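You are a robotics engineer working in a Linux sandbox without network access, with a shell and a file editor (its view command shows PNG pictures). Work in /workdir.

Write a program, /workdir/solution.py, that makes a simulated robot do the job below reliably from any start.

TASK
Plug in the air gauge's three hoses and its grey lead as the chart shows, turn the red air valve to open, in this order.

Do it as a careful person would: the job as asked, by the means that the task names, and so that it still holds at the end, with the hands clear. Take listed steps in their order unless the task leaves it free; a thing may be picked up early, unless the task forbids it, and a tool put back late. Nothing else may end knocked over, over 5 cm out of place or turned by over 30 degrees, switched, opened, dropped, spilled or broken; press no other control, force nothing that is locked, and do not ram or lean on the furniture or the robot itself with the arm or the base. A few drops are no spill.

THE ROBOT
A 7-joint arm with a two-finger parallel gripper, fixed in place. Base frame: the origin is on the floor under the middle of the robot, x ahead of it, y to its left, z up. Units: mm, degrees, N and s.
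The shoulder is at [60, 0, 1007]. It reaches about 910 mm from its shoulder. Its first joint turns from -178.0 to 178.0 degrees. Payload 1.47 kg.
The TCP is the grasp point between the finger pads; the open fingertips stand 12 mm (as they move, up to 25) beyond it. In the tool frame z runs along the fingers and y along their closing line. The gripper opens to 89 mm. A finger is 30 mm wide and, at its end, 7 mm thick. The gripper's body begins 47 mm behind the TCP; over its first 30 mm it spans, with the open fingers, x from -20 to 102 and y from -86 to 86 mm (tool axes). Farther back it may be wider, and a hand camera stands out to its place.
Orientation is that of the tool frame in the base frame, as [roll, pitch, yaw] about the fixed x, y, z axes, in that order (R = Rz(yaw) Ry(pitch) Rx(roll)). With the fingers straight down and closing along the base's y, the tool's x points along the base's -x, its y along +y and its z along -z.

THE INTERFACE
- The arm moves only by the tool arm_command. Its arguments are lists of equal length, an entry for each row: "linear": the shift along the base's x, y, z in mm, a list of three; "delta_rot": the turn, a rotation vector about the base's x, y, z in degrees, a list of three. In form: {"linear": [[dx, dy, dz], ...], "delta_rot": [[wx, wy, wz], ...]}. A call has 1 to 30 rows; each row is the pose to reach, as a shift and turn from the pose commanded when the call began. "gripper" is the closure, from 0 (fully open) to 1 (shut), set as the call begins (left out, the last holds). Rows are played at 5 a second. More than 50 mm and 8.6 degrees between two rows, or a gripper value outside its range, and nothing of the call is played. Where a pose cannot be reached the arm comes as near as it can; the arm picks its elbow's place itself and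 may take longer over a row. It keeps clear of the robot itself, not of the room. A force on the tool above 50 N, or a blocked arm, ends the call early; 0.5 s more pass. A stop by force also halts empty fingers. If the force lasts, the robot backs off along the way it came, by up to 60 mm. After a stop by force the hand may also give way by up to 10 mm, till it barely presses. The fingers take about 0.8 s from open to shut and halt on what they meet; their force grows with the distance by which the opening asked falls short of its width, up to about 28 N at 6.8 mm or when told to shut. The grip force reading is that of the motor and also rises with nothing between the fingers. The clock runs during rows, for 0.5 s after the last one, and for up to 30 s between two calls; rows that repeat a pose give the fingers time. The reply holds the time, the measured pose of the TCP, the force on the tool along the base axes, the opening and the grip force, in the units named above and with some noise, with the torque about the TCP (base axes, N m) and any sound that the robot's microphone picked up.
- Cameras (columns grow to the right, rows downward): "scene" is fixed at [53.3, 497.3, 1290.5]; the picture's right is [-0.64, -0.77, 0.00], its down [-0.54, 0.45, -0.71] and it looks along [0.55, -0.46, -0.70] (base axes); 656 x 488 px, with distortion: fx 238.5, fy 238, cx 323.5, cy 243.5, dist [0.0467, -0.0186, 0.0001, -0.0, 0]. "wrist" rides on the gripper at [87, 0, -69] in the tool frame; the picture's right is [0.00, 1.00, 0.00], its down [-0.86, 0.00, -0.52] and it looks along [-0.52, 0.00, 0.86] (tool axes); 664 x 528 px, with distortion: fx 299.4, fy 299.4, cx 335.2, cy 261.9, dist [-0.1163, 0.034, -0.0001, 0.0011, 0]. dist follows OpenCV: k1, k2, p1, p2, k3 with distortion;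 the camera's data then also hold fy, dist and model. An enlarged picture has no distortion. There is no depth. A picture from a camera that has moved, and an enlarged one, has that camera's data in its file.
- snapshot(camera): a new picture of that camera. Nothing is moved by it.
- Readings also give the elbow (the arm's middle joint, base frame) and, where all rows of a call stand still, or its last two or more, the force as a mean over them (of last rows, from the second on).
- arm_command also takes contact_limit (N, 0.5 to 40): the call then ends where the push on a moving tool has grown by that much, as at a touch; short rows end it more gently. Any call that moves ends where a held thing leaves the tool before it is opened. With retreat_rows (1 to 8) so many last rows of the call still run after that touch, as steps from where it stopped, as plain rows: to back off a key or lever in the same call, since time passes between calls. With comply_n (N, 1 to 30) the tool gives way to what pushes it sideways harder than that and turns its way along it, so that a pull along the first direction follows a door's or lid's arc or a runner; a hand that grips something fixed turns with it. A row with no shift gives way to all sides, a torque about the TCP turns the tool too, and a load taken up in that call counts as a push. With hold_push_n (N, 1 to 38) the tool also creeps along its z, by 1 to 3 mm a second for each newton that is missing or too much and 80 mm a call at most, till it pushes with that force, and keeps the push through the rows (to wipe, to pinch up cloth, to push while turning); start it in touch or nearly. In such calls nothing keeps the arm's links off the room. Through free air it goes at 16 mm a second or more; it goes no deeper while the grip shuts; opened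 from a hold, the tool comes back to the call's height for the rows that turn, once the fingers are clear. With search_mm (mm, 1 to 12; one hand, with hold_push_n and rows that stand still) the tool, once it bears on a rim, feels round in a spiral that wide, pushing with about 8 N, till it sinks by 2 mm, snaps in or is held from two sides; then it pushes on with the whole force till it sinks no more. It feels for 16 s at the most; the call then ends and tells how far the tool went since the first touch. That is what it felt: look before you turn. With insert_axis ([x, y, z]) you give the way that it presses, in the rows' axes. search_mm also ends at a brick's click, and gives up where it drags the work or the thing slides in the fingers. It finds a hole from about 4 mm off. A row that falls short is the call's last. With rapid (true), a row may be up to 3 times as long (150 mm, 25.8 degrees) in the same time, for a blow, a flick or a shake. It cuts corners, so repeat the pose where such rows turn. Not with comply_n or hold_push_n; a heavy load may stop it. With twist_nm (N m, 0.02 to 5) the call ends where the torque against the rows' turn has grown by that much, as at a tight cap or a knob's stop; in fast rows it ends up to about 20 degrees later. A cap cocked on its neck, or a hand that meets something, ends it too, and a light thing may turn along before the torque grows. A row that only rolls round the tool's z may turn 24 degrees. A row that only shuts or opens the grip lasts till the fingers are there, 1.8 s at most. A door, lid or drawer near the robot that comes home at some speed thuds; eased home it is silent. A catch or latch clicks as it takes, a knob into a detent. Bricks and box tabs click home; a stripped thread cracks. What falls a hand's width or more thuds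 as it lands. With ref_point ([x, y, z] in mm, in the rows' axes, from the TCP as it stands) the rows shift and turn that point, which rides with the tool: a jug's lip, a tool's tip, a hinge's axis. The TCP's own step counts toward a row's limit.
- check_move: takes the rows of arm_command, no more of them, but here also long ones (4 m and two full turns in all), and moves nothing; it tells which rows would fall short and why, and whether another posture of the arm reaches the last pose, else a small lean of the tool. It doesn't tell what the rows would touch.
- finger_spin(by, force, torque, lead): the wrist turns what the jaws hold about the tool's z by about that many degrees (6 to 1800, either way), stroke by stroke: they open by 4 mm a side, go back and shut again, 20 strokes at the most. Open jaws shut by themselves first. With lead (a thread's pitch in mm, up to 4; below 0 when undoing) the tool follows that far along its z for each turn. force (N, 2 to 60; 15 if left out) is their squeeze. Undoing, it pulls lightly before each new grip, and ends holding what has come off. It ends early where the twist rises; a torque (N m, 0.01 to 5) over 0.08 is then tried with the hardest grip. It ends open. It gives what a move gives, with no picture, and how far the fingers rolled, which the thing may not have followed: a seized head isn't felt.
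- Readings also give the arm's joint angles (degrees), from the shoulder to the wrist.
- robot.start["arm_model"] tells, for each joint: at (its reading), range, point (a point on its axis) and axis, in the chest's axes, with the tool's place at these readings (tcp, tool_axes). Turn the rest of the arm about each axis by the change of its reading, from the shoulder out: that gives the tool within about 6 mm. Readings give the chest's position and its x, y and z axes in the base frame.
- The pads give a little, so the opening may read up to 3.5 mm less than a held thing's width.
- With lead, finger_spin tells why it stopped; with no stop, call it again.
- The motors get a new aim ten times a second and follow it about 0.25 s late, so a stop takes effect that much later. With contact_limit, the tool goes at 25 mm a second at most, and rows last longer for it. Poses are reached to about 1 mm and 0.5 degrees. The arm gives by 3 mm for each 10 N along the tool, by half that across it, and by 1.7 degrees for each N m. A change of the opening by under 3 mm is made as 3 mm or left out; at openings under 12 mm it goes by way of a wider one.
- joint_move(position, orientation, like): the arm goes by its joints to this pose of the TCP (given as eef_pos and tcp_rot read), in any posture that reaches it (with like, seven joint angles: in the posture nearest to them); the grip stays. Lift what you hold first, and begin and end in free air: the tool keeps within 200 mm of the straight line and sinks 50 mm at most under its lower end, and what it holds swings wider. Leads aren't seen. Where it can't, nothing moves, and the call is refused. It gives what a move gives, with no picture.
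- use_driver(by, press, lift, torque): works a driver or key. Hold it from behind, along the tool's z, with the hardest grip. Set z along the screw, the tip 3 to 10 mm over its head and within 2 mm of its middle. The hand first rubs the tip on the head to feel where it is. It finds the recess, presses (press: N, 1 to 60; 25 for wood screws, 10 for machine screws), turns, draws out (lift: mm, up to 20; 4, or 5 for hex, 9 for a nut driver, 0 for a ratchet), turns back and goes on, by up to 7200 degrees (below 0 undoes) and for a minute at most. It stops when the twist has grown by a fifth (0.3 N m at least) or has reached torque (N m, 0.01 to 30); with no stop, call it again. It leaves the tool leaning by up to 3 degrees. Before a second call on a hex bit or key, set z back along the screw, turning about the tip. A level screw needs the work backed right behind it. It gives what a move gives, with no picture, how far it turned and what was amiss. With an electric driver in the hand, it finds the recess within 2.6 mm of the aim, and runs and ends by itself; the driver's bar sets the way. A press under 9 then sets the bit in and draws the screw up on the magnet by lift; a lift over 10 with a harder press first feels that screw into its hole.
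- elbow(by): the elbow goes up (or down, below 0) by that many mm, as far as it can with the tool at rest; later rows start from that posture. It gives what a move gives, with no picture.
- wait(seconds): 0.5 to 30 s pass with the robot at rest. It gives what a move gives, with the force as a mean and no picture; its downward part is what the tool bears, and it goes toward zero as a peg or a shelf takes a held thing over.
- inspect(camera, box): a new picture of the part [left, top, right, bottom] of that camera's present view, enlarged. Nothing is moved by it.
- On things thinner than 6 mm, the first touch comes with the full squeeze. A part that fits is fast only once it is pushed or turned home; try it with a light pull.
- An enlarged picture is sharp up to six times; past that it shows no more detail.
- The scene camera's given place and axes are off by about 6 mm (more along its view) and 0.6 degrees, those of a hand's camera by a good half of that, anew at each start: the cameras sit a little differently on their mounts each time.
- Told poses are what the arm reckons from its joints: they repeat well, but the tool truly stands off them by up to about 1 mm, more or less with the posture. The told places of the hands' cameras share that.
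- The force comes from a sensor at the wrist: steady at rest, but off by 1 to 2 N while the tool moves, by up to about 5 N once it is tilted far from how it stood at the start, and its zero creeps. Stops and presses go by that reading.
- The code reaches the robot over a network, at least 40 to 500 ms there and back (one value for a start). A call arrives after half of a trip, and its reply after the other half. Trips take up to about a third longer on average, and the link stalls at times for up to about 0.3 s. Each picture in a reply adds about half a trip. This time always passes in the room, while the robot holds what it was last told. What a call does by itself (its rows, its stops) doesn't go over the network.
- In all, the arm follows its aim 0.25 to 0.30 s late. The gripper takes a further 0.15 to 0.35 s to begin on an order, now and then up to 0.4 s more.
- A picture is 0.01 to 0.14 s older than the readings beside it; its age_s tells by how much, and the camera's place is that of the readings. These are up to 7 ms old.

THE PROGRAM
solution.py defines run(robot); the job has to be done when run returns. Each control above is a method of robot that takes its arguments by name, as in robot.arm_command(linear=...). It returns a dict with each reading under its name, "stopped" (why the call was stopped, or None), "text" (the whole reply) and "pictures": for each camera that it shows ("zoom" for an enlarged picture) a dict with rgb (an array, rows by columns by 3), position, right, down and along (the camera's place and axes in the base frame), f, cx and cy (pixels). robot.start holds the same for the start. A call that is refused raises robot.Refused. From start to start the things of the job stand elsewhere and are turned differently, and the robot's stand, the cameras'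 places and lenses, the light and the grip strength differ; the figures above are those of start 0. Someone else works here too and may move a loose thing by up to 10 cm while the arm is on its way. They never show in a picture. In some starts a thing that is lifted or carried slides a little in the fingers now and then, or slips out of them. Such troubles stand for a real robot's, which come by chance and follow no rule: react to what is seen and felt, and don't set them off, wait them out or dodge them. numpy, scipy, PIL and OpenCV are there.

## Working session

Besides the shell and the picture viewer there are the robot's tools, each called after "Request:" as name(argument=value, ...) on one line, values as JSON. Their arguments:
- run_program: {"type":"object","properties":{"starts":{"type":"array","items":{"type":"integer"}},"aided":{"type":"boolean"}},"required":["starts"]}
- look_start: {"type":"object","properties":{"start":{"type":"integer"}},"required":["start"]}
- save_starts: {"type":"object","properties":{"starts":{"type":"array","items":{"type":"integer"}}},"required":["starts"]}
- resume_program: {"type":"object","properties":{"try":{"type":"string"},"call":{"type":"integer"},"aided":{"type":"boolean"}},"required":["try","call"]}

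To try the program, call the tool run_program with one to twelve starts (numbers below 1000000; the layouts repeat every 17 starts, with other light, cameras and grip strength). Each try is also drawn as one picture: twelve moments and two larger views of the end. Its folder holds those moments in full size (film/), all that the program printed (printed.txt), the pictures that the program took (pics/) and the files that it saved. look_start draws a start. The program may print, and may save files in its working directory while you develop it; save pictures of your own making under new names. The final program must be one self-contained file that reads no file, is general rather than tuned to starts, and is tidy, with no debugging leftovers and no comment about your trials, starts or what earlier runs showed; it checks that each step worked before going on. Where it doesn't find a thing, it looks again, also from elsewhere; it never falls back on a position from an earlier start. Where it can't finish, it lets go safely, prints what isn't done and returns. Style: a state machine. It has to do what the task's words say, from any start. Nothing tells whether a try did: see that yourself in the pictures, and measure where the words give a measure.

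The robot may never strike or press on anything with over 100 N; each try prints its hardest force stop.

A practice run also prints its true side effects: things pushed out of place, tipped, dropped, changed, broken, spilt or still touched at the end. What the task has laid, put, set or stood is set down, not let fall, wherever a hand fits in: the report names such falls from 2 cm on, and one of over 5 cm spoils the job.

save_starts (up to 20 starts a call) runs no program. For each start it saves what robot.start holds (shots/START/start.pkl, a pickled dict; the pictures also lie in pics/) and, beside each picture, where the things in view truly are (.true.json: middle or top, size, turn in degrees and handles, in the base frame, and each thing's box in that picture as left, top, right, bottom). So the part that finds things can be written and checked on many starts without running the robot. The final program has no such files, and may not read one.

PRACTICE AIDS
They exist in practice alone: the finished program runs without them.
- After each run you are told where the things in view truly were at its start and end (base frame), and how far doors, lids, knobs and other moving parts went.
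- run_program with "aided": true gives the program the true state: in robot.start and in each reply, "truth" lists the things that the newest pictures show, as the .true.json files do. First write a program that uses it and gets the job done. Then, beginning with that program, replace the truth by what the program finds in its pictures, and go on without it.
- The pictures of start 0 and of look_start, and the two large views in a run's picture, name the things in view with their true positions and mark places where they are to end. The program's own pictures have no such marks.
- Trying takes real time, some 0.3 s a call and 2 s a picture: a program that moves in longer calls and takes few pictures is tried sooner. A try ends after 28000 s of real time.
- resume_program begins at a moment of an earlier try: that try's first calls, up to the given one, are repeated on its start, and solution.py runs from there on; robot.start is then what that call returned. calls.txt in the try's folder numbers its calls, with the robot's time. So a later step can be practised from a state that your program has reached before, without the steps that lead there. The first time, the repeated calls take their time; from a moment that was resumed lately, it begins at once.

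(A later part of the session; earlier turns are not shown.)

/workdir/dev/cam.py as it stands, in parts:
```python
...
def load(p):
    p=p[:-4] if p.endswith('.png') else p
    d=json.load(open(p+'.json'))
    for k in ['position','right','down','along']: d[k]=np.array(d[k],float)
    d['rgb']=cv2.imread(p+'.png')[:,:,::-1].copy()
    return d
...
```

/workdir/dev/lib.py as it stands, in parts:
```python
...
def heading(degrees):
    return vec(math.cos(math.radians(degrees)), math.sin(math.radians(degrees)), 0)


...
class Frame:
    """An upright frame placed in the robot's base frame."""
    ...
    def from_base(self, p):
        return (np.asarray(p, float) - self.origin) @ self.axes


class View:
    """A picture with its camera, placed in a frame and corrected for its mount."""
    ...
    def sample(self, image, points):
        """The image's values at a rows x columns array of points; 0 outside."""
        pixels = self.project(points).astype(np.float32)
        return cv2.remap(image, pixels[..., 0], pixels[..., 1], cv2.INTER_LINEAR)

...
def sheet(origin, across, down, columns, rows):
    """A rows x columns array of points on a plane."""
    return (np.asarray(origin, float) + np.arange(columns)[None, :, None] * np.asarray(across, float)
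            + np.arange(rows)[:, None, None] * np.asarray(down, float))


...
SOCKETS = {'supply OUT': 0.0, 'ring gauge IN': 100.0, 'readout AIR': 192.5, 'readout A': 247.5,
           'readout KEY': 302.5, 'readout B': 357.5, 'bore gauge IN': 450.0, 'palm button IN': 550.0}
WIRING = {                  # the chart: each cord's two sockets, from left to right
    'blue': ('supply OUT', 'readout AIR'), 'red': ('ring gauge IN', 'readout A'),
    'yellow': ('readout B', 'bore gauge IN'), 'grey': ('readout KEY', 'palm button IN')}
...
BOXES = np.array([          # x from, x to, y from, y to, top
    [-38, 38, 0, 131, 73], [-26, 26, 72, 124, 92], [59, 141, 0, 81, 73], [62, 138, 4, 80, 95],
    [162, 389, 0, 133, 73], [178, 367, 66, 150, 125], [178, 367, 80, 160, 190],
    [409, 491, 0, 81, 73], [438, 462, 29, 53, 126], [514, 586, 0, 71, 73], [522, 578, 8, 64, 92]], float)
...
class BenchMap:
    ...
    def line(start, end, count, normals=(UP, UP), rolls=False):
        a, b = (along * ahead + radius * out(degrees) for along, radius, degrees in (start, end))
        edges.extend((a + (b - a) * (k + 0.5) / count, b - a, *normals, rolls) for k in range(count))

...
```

```bash
cd /workdir && cat dev/p3_survey.py dev/dbg.py dev/x_full.py dev/maps.py dev/ins.py dev/build.sh; ls runs; nproc
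```

```text
# ---------------------------------------------------------------- sockets and camera

FINGERS_IN_VIEW = np.array([(-120, 300), (-112, 42), (-160, 42), (-235, 135), (-400, 215), (-400, 300)])


def unhidden(view):
    """The part of a wrist picture that the hand leaves free."""
    mask = np.ones(view.rgb.shape[:2], np.uint8)
    if view.picture.get('opening', 89) < 80:
        mask[round(view.centre[1]) + 22:] = 0
    for side in (1, -1):
        cv2.fillPoly(mask, [np.round(FINGERS_IN_VIEW * (side, 1) + view.centre).astype(np.int32)], 0)
    mask[-32:] = 0
    return mask


def disc_mean(image, inner, outer):
    span = np.arange(-math.ceil(outer), math.ceil(outer) + 1)
    radius = np.hypot(*np.meshgrid(span, span))
    kernel = ramp(outer - radius, -0.5, 0.5) * (ramp(radius - inner, -0.5, 0.5) if inner else 1)
    return cv2.filter2D(image, -1, kernel / kernel.sum(), borderType=cv2.BORDER_REPLICATE)


def peak(score):
    """Column and row of the maximum to a fraction of a cell; None on the rim."""
    row, column = np.unravel_index(np.argmax(score), score.shape)
    if not (0 < row < score.shape[0] - 1 and 0 < column < score.shape[1] - 1):
        return None
    offsets = [(after - before) / (2 * (2 * top - before - after) + 1e-9)
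               for before, top, after in (score[row, column - 1:column + 2], score[row - 1:row + 2, column])]
    return vec(column, row) + offsets


def spot_sockets(view, slack):
    """Pixels of the sockets, dark holes in brass nuts, that lie within slack of their places."""
    cell, left, high = 0.5, -60.0, 90.0
    face = sheet((left, 0, high), (cell, 0, 0), (0, 0, -cell), 1340, 200)
    free = cv2.erode(view.sample(unhidden(view), face), np.ones((37, 37), np.uint8)) > 0
    red, _, blue = np.moveaxis(view.sample(view.rgb.astype(np.float32), face) + 8, -1, 0)
    nut = disc_mean(red, 5.2 / cell, 7.6 / cell)
    hole = (nut - disc_mean(red, 0, 3.6 / cell)) / nut
    brass = disc_mean((red - blue) / (red + blue), 5.2 / cell, 7.6 / cell)
    score = np.clip(hole, 0, 1) * ramp(brass, 0.1, 0.3) * free

    def window(x, shift, half):
        column, row = np.round(vec(x - left, high - SOCKET_HEIGHT) / cell + shift).astype(int)
        return slice(row - half, row + half + 1), slice(column - half, column + half + 1)

    half = round(slack / cell)
    joint = sum(ndimage.maximum_filter(score, 7)[window(x, 0, half)] for x in SOCKETS.values())
    shift = np.array(np.unravel_index(np.argmax(blur(joint, 2)), joint.shape)[::-1]) - half
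    found = {}
    for name, x in SOCKETS.items():
        rows, columns = window(x, shift, 14)
        sight = view.place - vec(x, 0, SOCKET_HEIGHT)
        at = peak(score[rows, columns])
        if at is not None and score[rows, columns].max() > 0.22 and -sight[1] > 0.4 * np.linalg.norm(sight):
            column, row = at + (columns.start, rows.start)
            if free[int(row) - 2:int(row) + 3, int(column) - 2:int(column) + 3].all():
                found[name] = view.project(vec(left + column * cell, 0, high - row * cell))
    return found


def fit_bench(pictures, frame, mount, slack, top=None):
    """Bench frame and camera mount that put the sockets where all pictures show them.
    Also gives the number of sightings that agree within 2 pixels."""
    seen = [(picture, spot_sockets(View(picture, frame, mount), slack)) for picture in pictures]
    seen = [(picture, np.array([(SOCKETS[name], 0, SOCKET_HEIGHT) for name in found]), np.array(list(found.values())))
            for picture, found in seen if found]
    if len(seen) < 3:
        return frame, mount, 0

    def offsets(guess):
        return np.vstack([View(picture, Frame(guess[:3], guess[3]), guess[4:]).project(places) - pixels
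                          for picture, places, pixels in seen])

    def misfit(guess):
        touch = [] if top is None else [(guess[2] - top) / 0.4]
        return np.r_[offsets(guess).ravel(), guess[4:7] / 5, guess[7:] / 0.6, touch]

    best = least_squares(misfit, np.r_[frame.origin, frame.yaw, mount], loss='soft_l1').x
    return Frame(best[:3], best[3]), best[4:], int((np.linalg.norm(offsets(best), axis=1) < 2).sum())

def draw_map(M, plugs=(), scale=1.0):
    im=np.clip(np.exp(M.shade)*170,0,255).astype(np.uint8)[...,::-1].copy(); im[~M.shown]=60
    k=M.cell*scale; im=cv2.resize(im,None,fx=k,fy=k,interpolation=cv2.INTER_LINEAR)
    px=lambda p: tuple(int(round(v)) for v in ((np.array(p[:2])-M.low)/M.cell+0.5)*k-0.5)
    for p in plugs:
        n=heading(p.yaw+90)*10
        cv2.polylines(im,[np.array([px(p.at(12)+n),px(p.at(26)),px(p.at(12)-n),px(p.at(-16)-n),px(p.at(-16)+n)])],True,(255,0,255),1)
        for c in p.cord[::2]: cv2.circle(im,px(c),1,(0,0,0),-1)
    im=im[::-1].copy()
    for p in plugs:
        x,y=px(p.place); cv2.putText(im,'%s%.2f'%(p.colour[0],p.score),(x-15,im.shape[0]-y-14),0,0.4,(120,0,120),1)
    return im

import pickle
MOST_ROUNDS=22
_LOG=open('log.txt','w'); _DATA=[]
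def _w(*a): print(*a,file=_LOG,flush=True)
def _f(x,n=1): return '['+' '.join(('%.'+str(n)+'f')%v for v in x)+']'
class _Spy:
    def __init__(s,robot): s._r=robot; s.start=robot.start; s.Refused=robot.Refused; s.job=None; s.n=0; s.truth=robot.start.get('truth'); s.state=''
    def __getattr__(s,name):
        f=getattr(s._r,name)
        def call(**k):
            r=f(**k); s.n+=1
            if r.get('pictures'):
                s.truth=r.get('truth'); j=s.job; a=j.arm
                info=dict(n=s.n,state=s.state,truth=s.truth,frame=(a.frame.origin,a.frame.yaw),mount=a.mount,tip=a.tip,axes=a.axes,opening=a.opening,held=j.hold.middle if j.hold else None,socket=j.socket,colour=j.plug.colour if j.plug else None,plugged=dict(j.gaps),shoulder=a.shoulder)
                _DATA.append(info); pickle.dump(_DATA,open('data.pkl','wb'))
            return r
        return call
_note=Arm.note
def _note2(self,reply):
    r=_note(self,reply); j=self.robot.job
    ex=[l[:70] for l in reply['text'].splitlines() if 'short' in l or 'heard' in l]
    _w('  #%d t%.0f'%(self.robot.n,reply['t']),_f(self.tip),_f(self.angles),'F',_f(self.force),'w',self.opening,('d %.1f e %s T %s'%(j.depth(),_f(j.from_home()[[0,2]]),_f(self.frame.axes.T@reply['torque'],2)) if j and j.hold and j.socket and j.depth()>-16 else ''),'J',_f([reply['joint angles'][i] for i in (2,4,5,6)],0),(reply['stopped'] or '')[:60],*ex)
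    return r
Arm.note=_note2
_best=EdgeFit.best
def _best2(self,m,p):
    r=_best(self,m,p); _w('   fit',_f(r[0]),round(r[1],2),'guess',_f(m),round(p,1)); return r
EdgeFit.best=_best2
def _wrapstate(name):
    f=getattr(Job,name)
    def g(self):
        spy=self.arm.robot; spy.state=name; gr=self.grasp
        _w('==',name,*([self.socket,self.plug.colour,_f(self.plug.place[:2],0),round(self.plug.yaw),'arc',gr.arc,_f(gr.angles,0),'open',gr.opening,'clutter',round(gr.clutter)] if name in('pick','shift','carry') else [self.socket] if name=='take_in_socket' else []))
        try: r=f(self)
        except Exception as e: _w('!! TROUBLE',name,e); raise
        if name=='look' and self.bench is not None:
            im=draw_map(self.bench,self.loose.values(),0.5); cv2.putText(im,'#%d'%spy.n,(4,14),0,0.5,(255,255,255),1)
            for c,pair in WIRING.items():
                for s in pair:
                    if s in self.gaps: cv2.circle(im,(int((SOCKETS[s]+380)*.5),48),4,{'blue':(255,80,0),'red':(0,0,255),'yellow':(0,220,255),'grey':(200,200,200)}[c],-1 if self.gaps[s]<3 else 1)
            cv2.imwrite('map%02d.png'%self.rounds,im); _w('   edge',self.bench.edge,'gaps',_f(self.gaps.values()),{s:(_f(p.place[:2],0),round(p.yaw),round(float(p.score),2)) for s,p in self.loose.items()})
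        if name=='tug': _w('   socket_error',_f(self.socket_error))
        if name=='look_at_valve': _w('   lever',self.lever)
        if name=='touch_bench': _w('   frame',_f(self.arm.frame.origin),round(self.arm.frame.yaw,2),_f(self.arm.mount,2))
        return r
    g.__name__=name; setattr(Job,name,g)
for _n in 'find_bench look_round survey look touch_bench choose pick carry take_aim enter draw_back push_home tug take_in_socket shift put_down let_go recover haul look_at_valve turn_valve report'.split():
    if hasattr(Job,_n): _wrapstate(_n)
def run(robot):
    spy=_Spy(robot); job=Job(spy); spy.job=job
    if 'RESUME' in globals(): RESUME(job)
    else: job.run()
import sys,glob,cv2,numpy as np
ims=[cv2.imread(f) for d in sys.argv[1:] for f in sorted(glob.glob(d+'/map*.png'))]
while len(ims)%3: ims.append(ims[0]*0)
cv2.imwrite('/tmp/m.png',np.vstack([np.hstack(ims[i:i+3]) for i in range(0,len(ims),3)]))
import sys,re
P=r'\[(.*?)\] \[(.*?)\] F \[(.*?)\] w ([\d.]+) d ([-\d.]+) e \[(.*?)\]'
for d in sys.argv[1:]:
    L=open(d+'/log.txt').read().split('\n'); print(d)
    idx=[i for i,l in enumerate(L) if l.startswith(('== pick','== shift','== take_in','== haul'))]
    for i in idx:
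        j=next((k for k in range(i+1,len(L)) if L[k].startswith('== look')),len(L)); B=L[i:j]
        s=re.sub(r'== | arc 0| open.*|readout |gauge |supply |button ','',B[0]); n=next((re.search(r'#\d+',l).group(0) for l in B if l.startswith('  #')),'')
        st=''
        for k,l in enumerate(B[1:],1):
            if l.startswith('=='): st=l.split()[1]
            if l.startswith('   fit'): s+=' |'+l[6:].split('guess')[0]
            if 'sank' in l or 'felt' in l or 'gave up' in l: s+=' SRCH'
            if l.startswith('== push_home'):
                m=re.search(P,B[k-1]); s+=' in d%s e[%s]'%(m.group(5),m.group(6)) if m else ''
                e=next((q for q in range(k+1,len(B)) if B[q].startswith('==')),len(B)); R=[re.search(P,x) for x in B[k+1:e]]; R=[r for r in R if r]
                if R: t=min(R,key=lambda r:float(r.group(3).split()[1])); s+=' F%s>d%s'%(t.group(3).split()[1],R[-1].group(5))
            if 'heard' in l: s+=' '+l.split('heard:')[1].strip()
            if l.startswith('== draw_back'): s+=' BACK'
            if l.startswith('== put_down'): s+=' PUT'
            if 'TROUBLE' in l: s+=' !!'+l[11:50]
            if 'socket_error' in l: s+=' se'+l[16:]
        print(' ',n,s)
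#!/bin/bash
# usage: build.sh [tail.py ...]
cd /workdir/dev; cat p[0-9]*.py > lib.py; cat lib.py "$@" > ../solution.py
002_start1
003_start1
004_start1
005_start1
006_start1
007_start5
008_start5
009_start13
010_start13
011_start3
011_start6
011_start7
011_start8
012_start3
012_start7
013_start1
013_start3
013_start6
013_start7
014_start0
014_start1
014_start3
014_start6
2
```

```bash
cd /workdir && cat dev/cam.py | head -50; ls shots/0 shots/0/pics; python3 -c "
import json
d=json.load(open('shots/0/pics/000_scene.true.json'))
print(json.dumps(d)[:3000])
"; head -c 400 dev/frames.json
```

```text
import json,cv2,numpy as np
def load(p):
    p=p[:-4] if p.endswith('.png') else p
    d=json.load(open(p+'.json'))
    for k in ['position','right','down','along']: d[k]=np.array(d[k],float)
    d['rgb']=cv2.imread(p+'.png')[:,:,::-1].copy()
    return d
def K(d): return np.array([[d['f'],0,d['cx']],[0,d.get('fy',d['f']),d['cy']],[0,0,1.]])
def Rm(d): return np.array([d['right'],d['down'],d['along']])
def ray(d,uv):
    uv=np.array(uv,float).reshape(-1,1,2)
    n=cv2.undistortPointsIter(uv,K(d),np.array(d.get('dist',[0]*5),float),None,None,(3,50,1e-9)).reshape(-1,2)
    r=np.c_[n,np.ones(len(n))]@Rm(d); return r/np.linalg.norm(r,axis=1)[:,None]
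def proj(d,P):
    c=(np.array(P,float).reshape(-1,3)-d['position'])@Rm(d).T
    return cv2.projectPoints(c,np.zeros(3),np.zeros(3),K(d),np.array(d.get('dist',[0]*5),float))[0].reshape(-1,2)
def onplane(d,uv,ax,v):
    r=ray(d,uv); t=(v-d['position'][ax])/r[:,ax]; return d['position']+r*t[:,None]
def tri(obs):
    A=np.zeros((3,3));b=np.zeros(3)
    for d,uv in obs:
        r=ray(d,uv)[0];M=np.eye(3)-np.outer(r,r);A+=M;b+=M@d['position']
    P=np.linalg.solve(A,b); return P,[np.round(proj(d,P)[0]-uv,1).tolist() for d,uv in obs]
def rect(d,o,u,v,w,h,res):
    gu,gv=np.meshgrid(np.arange(w)*res,np.arange(h)*res)
    P=np.array(o)+gu[...,None]*np.array(u)+gv[...,None]*np.array(v)
    m=proj(d,P.reshape(-1,3)).reshape(h,w,2).astype(np.float32)
    return cv2.remap(d['rgb'],m[...,0],m[...,1],cv2.INTER_CUBIC)
shots/0:
pics
start.pkl

shots/0/pics:
000_scene.json
000_scene.png
000_scene.true.json
000_wrist.json
000_wrist.png
000_wrist.true.json
{"time_s": 0.0, "things": [{"name": "blue hose", "centre": [295.0, 239.0, 743.0], "corners": [[124.0, 361.0, 747.0], [465.0, 116.0, 747.0], [465.0, 116.0, 747.0], [124.0, 361.0, 747.0]], "top_z": 747.0, "box": [333, 244, 355, 387]}, {"name": "blue hose plug", "centre": [105.0, 375.0, 747.0], "size": [17.0, 14.0, 52.0], "yaw": 54.0, "tilt": 90, "foot_top_z": [740.0, 754.0], "box": [351, 387, 362, 420]}, {"name": "blue hose plug", "centre": [485.0, 102.0, 747.0], "size": [17.0, 14.0, 52.0], "yaw": 54.0, "tilt": 90, "foot_top_z": [740.0, 754.0], "box": [330, 233, 336, 244]}, {"name": "red hose", "centre": [492.0, 210.0, 743.0], "corners": [[338.0, 353.0, 747.0], [645.0, 67.0, 747.0], [645.0, 67.0, 747.0], [338.0, 353.0, 747.0]], "top_z": 747.0, "box": [296, 212, 312, 310]}, {"name": "red hose plug", "centre": [320.0, 369.0, 747.0], "size":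 [17.0, 14.0, 52.0], "yaw": 47.0, "tilt": 90, "foot_top_z": [740.0, 754.0], "box": [291, 310, 300, 331]}, {"name": "red hose plug", "centre": [663.0, 51.0, 747.0], "size": [17.0, 14.0, 52.0], "yaw": 47.0, "tilt": 90, "foot_top_z": [740.0, 754.0], "box": [310, 204, 315, 213]}, {"name": "yellow hose", "centre": [607.0, -53.0, 743.0], "corners": [[449.0, 85.0, 747.0], [765.0, -191.0, 747.0], [765.0, -191.0, 747.0], [449.0, 85.0, 747.0]], "top_z": 747.0, "box": [339, 178, 345, 241]}, {"name": "yellow hose plug", "centre": [431.0, 101.0, 747.0], "size": [17.0, 14.0, 52.0], "yaw": 49.0, "tilt": 90, "foot_top_z": [740.0, 754.0], "box": [342, 241, 347, 253]}, {"name": "yellow hose plug", "centre": [783.0, -207.0, 747.0], "size": [17.0, 14.0, 52.0], "yaw": 49.0, "tilt": 90, "foot_top_z": [740.0, 754.0]}, {"name": "grey lead", "centre": [562.0, 106.0, 743.0], "corners": [[415.0, 256.0, 747.0], [709.0, -44.0, 747.0], [709.0, -44.0, 747.0], [415.0, 256.0, 747.0]], "top_z": 747.0, "box": [309, 195, 324, 273]}, {"name": "grey lead plug", "centre": [398.0, 273.0, 747.0], "size": [17.0, 14.0, 52.0], "yaw": 44.0, "tilt": 90, "foot_top_z": [740.0, 754.0], "box": [304, 272, 311, 289]}, {"name": "grey lead plug", "centre": [726.0, -61.0, 747.0], "size": [17.0, 14.0, 52.0], "yaw": 44.0, "tilt": 90, "foot_top_z": [740.0, 754.0]}, {"name": "red air valve", "centre": [450.0, 486.0, 825.0], "handles": [[451.0, 486.0, 829.0]], "moves": "turns", "axis": [0.0, 0.0, 1.0], "pivot": [451.0, 486.0, 813.0], "now": 0.0, "shut_open": [0.0, 90.0], "box": [211, 285, 224, 302]}]}
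{"0": [45, [381.84, 417.19]], "1": [0, [515.0, 25.0]], "2": [0, [515.0, 25.0]], "3": [45, [381.84, 417.19]], "4": [90, [25.0, 515.0]], "5": [45, [417.19, 452.55]], "6": [90, [25.0, 565.0]], "7": [45, [381.84, 417.19]], "8": [90, [75.0, 515.0]], "9": [90, [25.0, 565.0]], "10": [90, [25.0, 515.0]], "11": [0, [515.0, 25.0]], "12": [90, [75.0, 515.0]], "13": [90, [25.0, 565.0]], "14": [90, [75.0, 515.
```

```bash
cd /workdir && python3 dev/ins.py runs/014_start0 runs/014_start6 | cut -c1-220; python3 dev/maps.py runs/014_start0
```

```text
runs/014_start0
  #26 pick A red [455 -59] 1 [1 9 5] | [7.9 -1.8 -0.3 9.8 1.5 -14.5] 0.72  in d7.5 e[0.6 -0.6] F-16.9>d14.4 snap se[0.3 0.2 0.1]
  #63 pick AIR blue [294 -149] 9 [9 9 0] | [8.8 -1.4 -3.4 9.8 -0.1 0.2] 0.68  in d6.1 e[0.0 -0.1] F-17.3>d14.1 snap se[0.4 0.3 -0.2]
  #105 pick B yellow [259 -187] -176 [184 9 0] | [5.8 -1.3 -3.0 10.2 0.6 0.3] 0.7  in d7.4 e[-0.2 -0.6] F-17.3>d14.6 snap se[0.3 0.6 -0.4]
  #145 shift KEY grey [111 -94] 178 arc 60.0 [174 0 0] !!shift the fingers came down on somethin
  #158 pick ring IN red [-80 -54] -179 [181 9 0] | [4.7 -1.2 -0.9 9.3 -1.0 16.9] 0.69  in d6.7 e[-0.1 -0.0] F-16.9>d13.8 snap se[0.3 0.5 -0.2]
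  #197 pick KEY grey [118 -142] -163 [197 9 0] | [5.1 -1.4 -3.4 9.8 0.5 -0.3] 0.69  in d6.0 e[-0.3 -0.5] F-14.4>d13.8 snap se[0.2 0.4 -0.3]
  #246 pick bore IN yellow [729 -154] 11 [11 9 0] | [8.4 -1.3 -2.6 9.8 -0.2 0.0] 0.71  in d4.8 e[0.3 -0.2] F-17.5>d14.3 snap se[0.4 0.6 -0.5]
  #296 pick palm IN grey [608 -95] 26 [26 9 0] | [7.8 -1.4 -3.0 10.2 -0.1 0.3] 0.66  in d4.6 e[0.1 0.3] F-14.4>d14.1 snap se[0.5 0.6 -0.5]
runs/014_start6
  #26 shift OUT blue [-41 -33] 179 [-1 9 0]
  #43 shift AIR blue [380 -16] 8 arc 216.0 [18 8 5]
  #61 shift AIR blue [375 -19] 24 arc 24.0 [26 8 9]
  #87 pick AIR blue [372 -95] 31 [31 9 0] | [6.5 0.8 -4.6 12.1 -0.1 3.6] 0.7  in d4.6 e[0.7 -0.5] F-17.7>d14.3 snap se[0.4 0.2 -0.2]
  #126 pick A red [234 -166] -4 [-4 9 0] | [5.8 0.9 -3.5 9.7 -0.3 -0.7] 0.71  in d7.3 e[0.3 0.1] F-16.4>d13.9 snap se[0.6 0.1 -0.2]
  #166 pick B yellow [276 -178] -177 [183 9 0] | [7.7 0.7 -3.0 9.9 0.6 -0.7] 0.71  in d4.6 e[-0.1 -0.2] F-16.5>d14.4 snap se[0.5 0.3 -0.5]
  #207 shift KEY grey [140 -191] -103 [77 9 0]
  #224 shift KEY grey [166 -204] -93 [87 9 0]
  #243 pick KEY grey [205 -213] -79 [-79 9 0] | [6.5 0.7 0.7 9.6 0.3 30.3] 0.57  in d4.7 e[-0.1 0.1] F-14.4>d13.5 snap se[0.5 0.1 -0.4]
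  #285 pick OUT blue [-108 -51] 126 [126 9 0] | [7.5 0.9 -3.4 9.8 0.2 -0.2] 0.71  in d4.6 e[0.2 -0.2] F-17.5>d14.4 snap se[0.6 0.3 -0.2]
  #327 pick ring IN red [-80 -202] 167 [167 9 0] | [7.3 0.8 -4.8 6.3 0.5 -10.6] 0.73  in d7.1 e[-0.3 -0.7] F-17.4>d13.7 snap se[0.5 0.2 -0.7]
  #369 shift bore IN yellow [732 -159] 8 arc 84.0 [-5 0 0]
  #388 pick bore IN yellow [596 -175] 37 [37 9 0] | [6.9 1.1 -3.3 10.1 -0.0 0.0] 0.72  in d7.3 e[0.3 0.0] F-16.5>d14.3 snap se[0.7 0.3 -0.7]
  #432 shift palm IN grey [462 -9] -3 arc 252.0 [80 0 0] !!shift the fingers came down on somethin
  #453 shift palm IN grey [456 -8] -2 arc 252.0 [87 0 0] !!shift the fingers came down on somethin
  #474 shift palm IN grey [456 -9] -2 arc 252.0 [86 0 0] !!shift the fingers came down on somethin
  #495 shift palm IN grey [456 -10] -6 arc 252.0 [85 0 0] !!shift the fingers came down on somethin
  #514 shift palm IN grey [457 -8] -2 arc 252.0 [85 0 0] !!shift the fingers came down on somethin
```

```bash
cd /workdir && cat > dev/layouts.py <<'E'
import json,sys,numpy as np,cv2
sys.path.insert(0,'dev')
from lib import *
F=json.load(open('dev/frames.json'))
col={'blue':(255,80,0),'red':(0,0,255),'yellow':(0,190,230),'grey':(110,110,110)}
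ims=[]
for s in range(17):
    h,o=F[str(s)]; fr=Frame((o[0],o[1],740),h-90)
    things=[]
    for c in ('scene','wrist'): things+=json.load(open(f'shots/{s}/pics/000_{c}.true.json'))['things']
    k=0.45; im=np.full((int(440*k),int(1300*k),3),235,np.uint8)
    px=lambda p:(int((p[0]+400)*k),int((160-p[1])*k))
    for b in BOXES: cv2.rectangle(im,px((b[0],b[2])),px((b[1],b[3])),(180,180,180),-1)
    cv2.line(im,px((-400,-258)),px((900,-258)),(0,0,0),1)
    for c,pair in WIRING.items():
        for so in pair: cv2.circle(im,px((SOCKETS[so],0)),3,col[c],-1)
    for t in things:
        c=t['name'].split()[0]
        if t['name'].endswith('plug'):
            p=fr.from_base(t['centre']); d=heading(t['yaw']+90-fr.yaw)*26
            cv2.line(im,px(p-d),px(p+d),col[c],6)
        elif 'corners' in t:
            P=fr.from_base(t['corners']); cv2.line(im,px(P[0]),px(P[1]),col[c],2)
    cv2.putText(im,str(s),(5,20),0,0.6,(0,0,0),2); ims.append(im)
ims.append(ims[0]*0)
cv2.imwrite('/tmp/m.png',np.vstack([np.hstack(ims[i:i+3]) for i in range(0,18,3)]))
E
python3 dev/layouts.py
```

```text
(no output)
```

View /tmp/m.png

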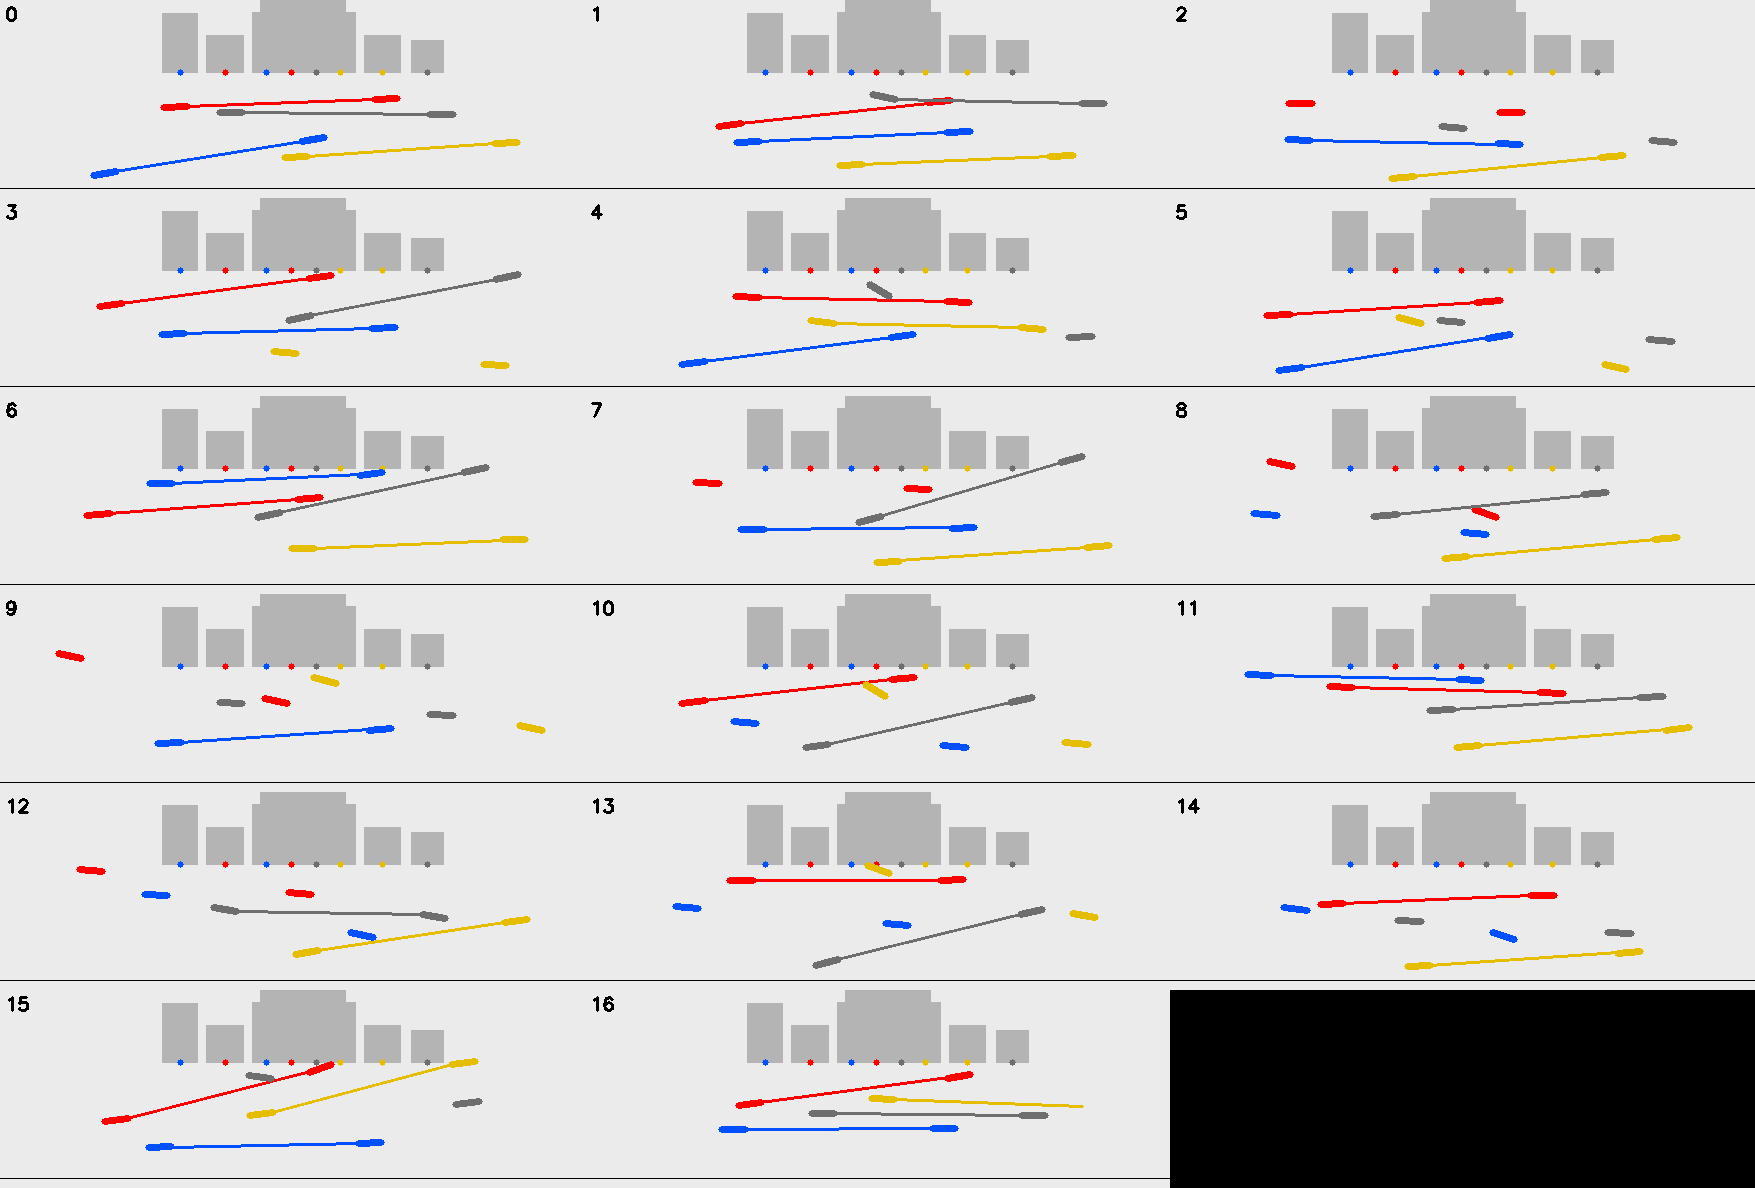

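```bash
cd /workdir && cat > /tmp/top.py <<'E'
import json,sys,pickle,numpy as np,cv2
sys.path.insert(0,'dev')
from lib import *
F=json.load(open('dev/frames.json'))
ims=[]
for s in range(17):
    h,o=F[str(s)]; fr=Frame((o[0],o[1],740),h-90)
    st=pickle.load(open(f'shots/{s}/start.pkl','rb'))
    v=View(st['pictures']['scene'],fr)
    pl=sheet((-600,400,0),(3,0,0),(0,-3,0),570,260)
    im=v.sample(v.rgb,pl)[...,::-1].copy()
    for x in (-400,-300,900): cv2.line(im,((x+600)//3,0),((x+600)//3,259),(0,255,0),1)
    cv2.putText(im,str(s),(5,20),0,0.6,(0,0,255),2); ims.append(im)
ims.append(ims[0]*0)
cv2.imwrite('/tmp/m.png',np.vstack([np.hstack(ims[i:i+3]) for i in range(0,18,3)]))
E
python3 /tmp/top.py
```

```text
(no output)
```

View /tmp/m.png

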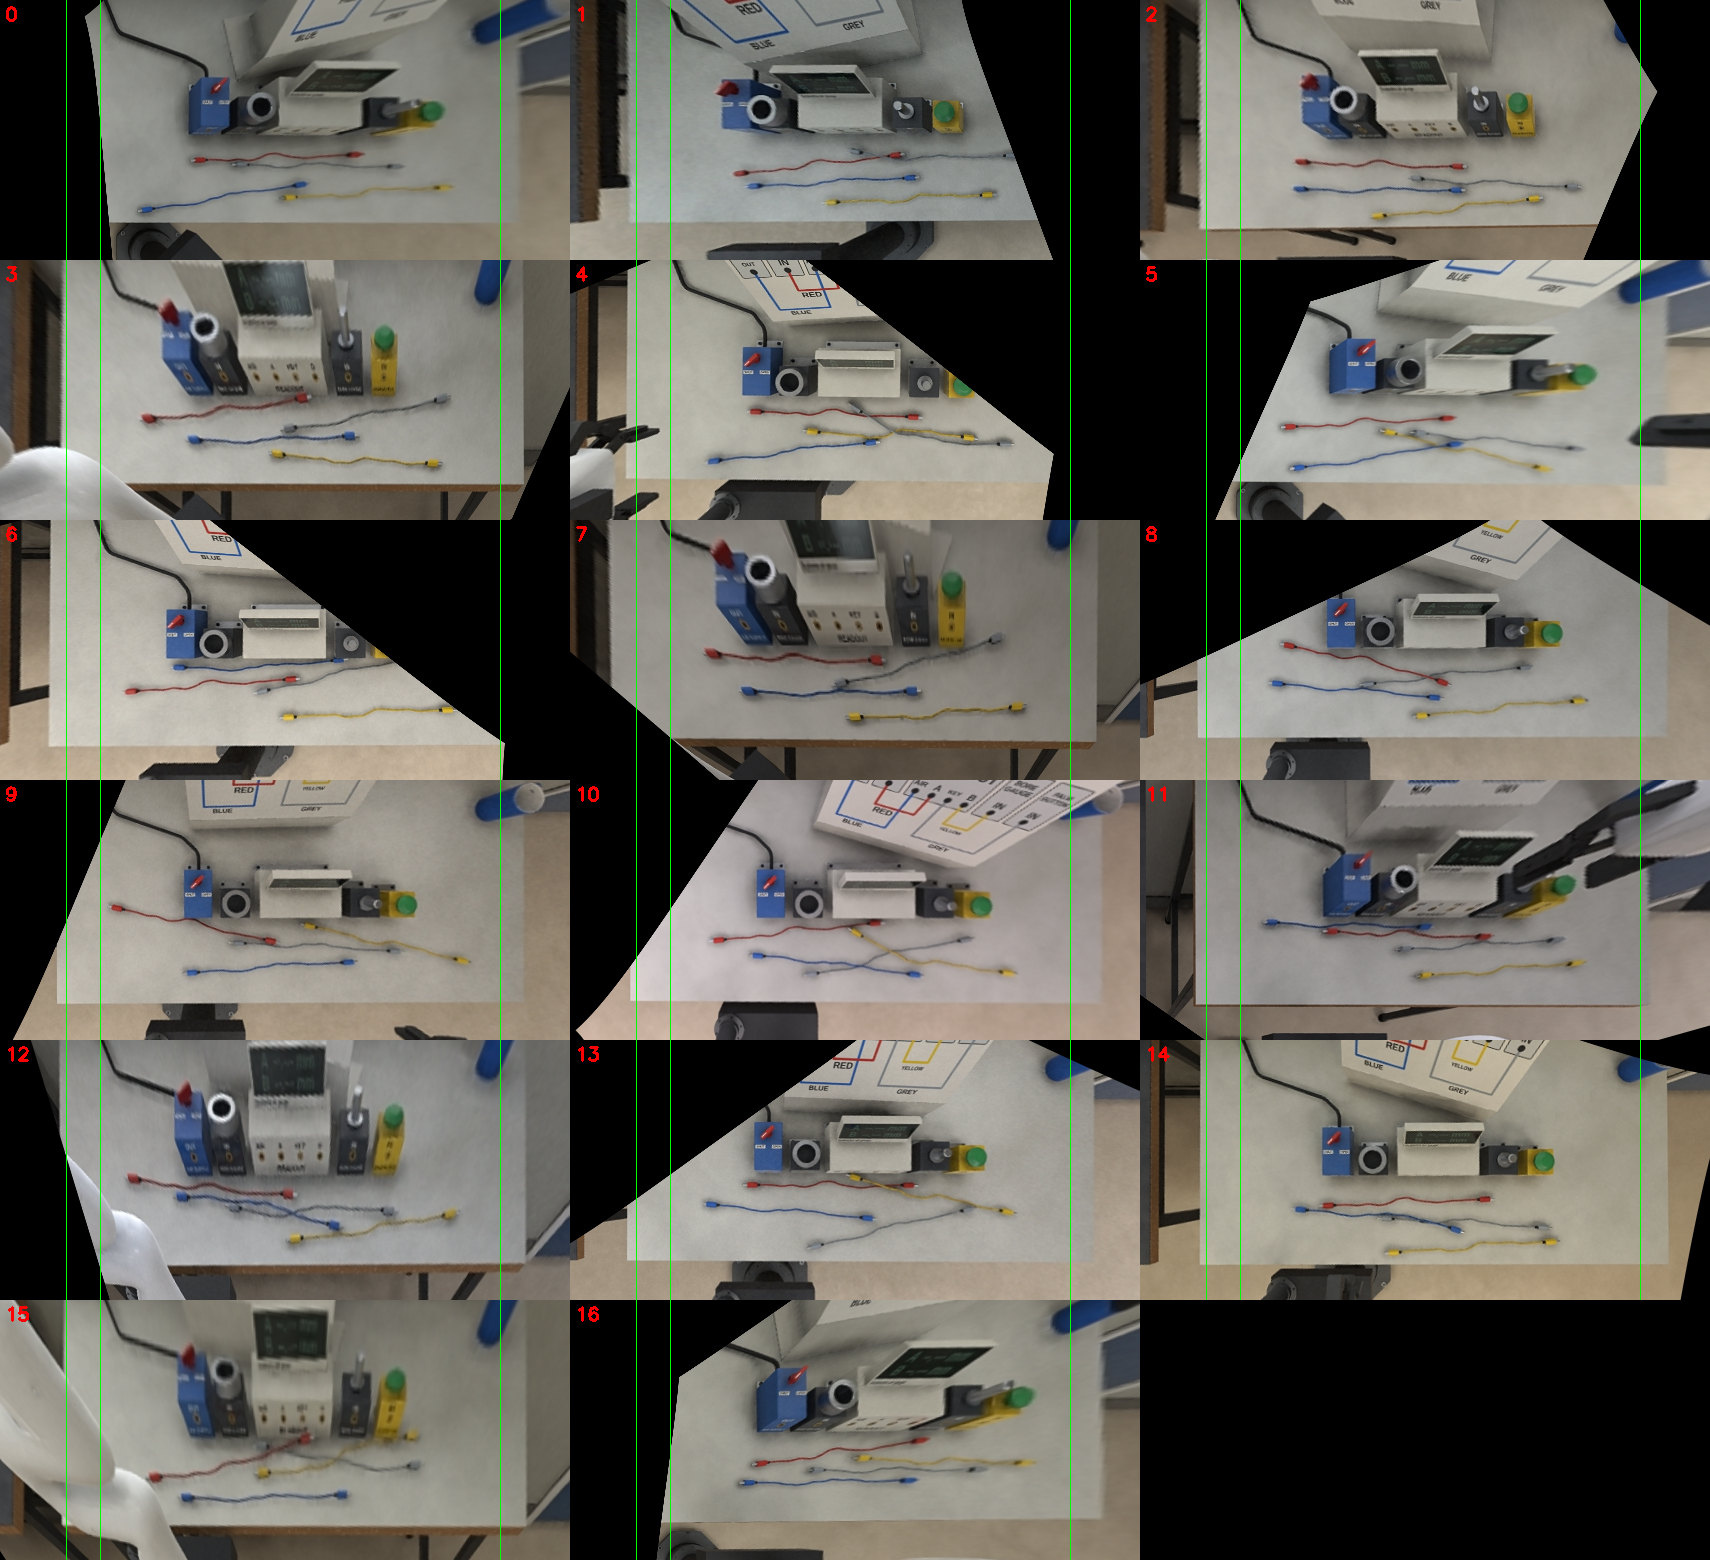

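```bash
cd /workdir && ls runs/014_start0 | head -40; python3 dev/maps.py runs/014_start0; tail -5 runs/014_start0/calls.txt; grep -n "^==\|edge" runs/014_start0/log.txt | sed -n '60,90p' | cut -c1-200; cat runs/014_start0/printed.txt | tail -5
```

```text
calls.txt
data.pkl
film
film.png
log.txt
map01.png
map02.png
map03.png
map04.png
map05.png
map06.png
map07.png
map08.png
map09.png
map10.png
map11.png
map12.png
map13.png
map14.png
map15.png
map16.png
pics
printed.txt
solution.py
439 630.1 s snapshot
440 632.8 s arm_command
441 632.9 s snapshot
442 635.0 s arm_command
443 635.0 s snapshot
267:== look
275:   edge -260.0 gaps [0.8 0.0 0.0 0.0 0.8] {'bore gauge IN': ('[729 -154]', 11, 0.95), 'palm button IN': ('[608 -94]', 27, 0.93)}
276:== choose
277:== pick bore gauge IN yellow [729 -154] 11 arc 0 [11 9 0] open 28 clutter 0
284:== carry bore gauge IN yellow [729 -154] 11 arc 0 [11 9 0] open 28 clutter 0
286:== take_aim
288:== enter
298:== push_home
312:== tug
317:== let_go
320:== look
328:   edge -260.0 gaps [0.8 0.0 -0.2 -0.5 -0.5 0.0] {'palm button IN': ('[608 -95]', 26, 0.91)}
329:== choose
330:== pick palm button IN grey [608 -95] 26 arc 0 [26 9 0] open 28 clutter 0
336:== carry palm button IN grey [609 -94] 26 arc 0 [26 9 0] open 28 clutter 0
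338:== take_aim
340:== enter
347:== push_home
361:== tug
370:== let_go
373:== look
381:   edge -260.0 gaps [0.8 0.0 0.0 -0.5 -0.5 0.0 0.3] {}
382:== choose
384:== recover
385:== let_go
386:== look
394:   edge -260.0 gaps [0.8 0.0 0.0 0.2 0.0 0.0 0.0] {}
395:== choose
397:== recover
398:== let_go
399:== look
choose: no plug is to be had
choose: no plug is to be had
choose: no plug is to be had
not done: no plug is home in supply OUT
not done: the air valve is not open
```

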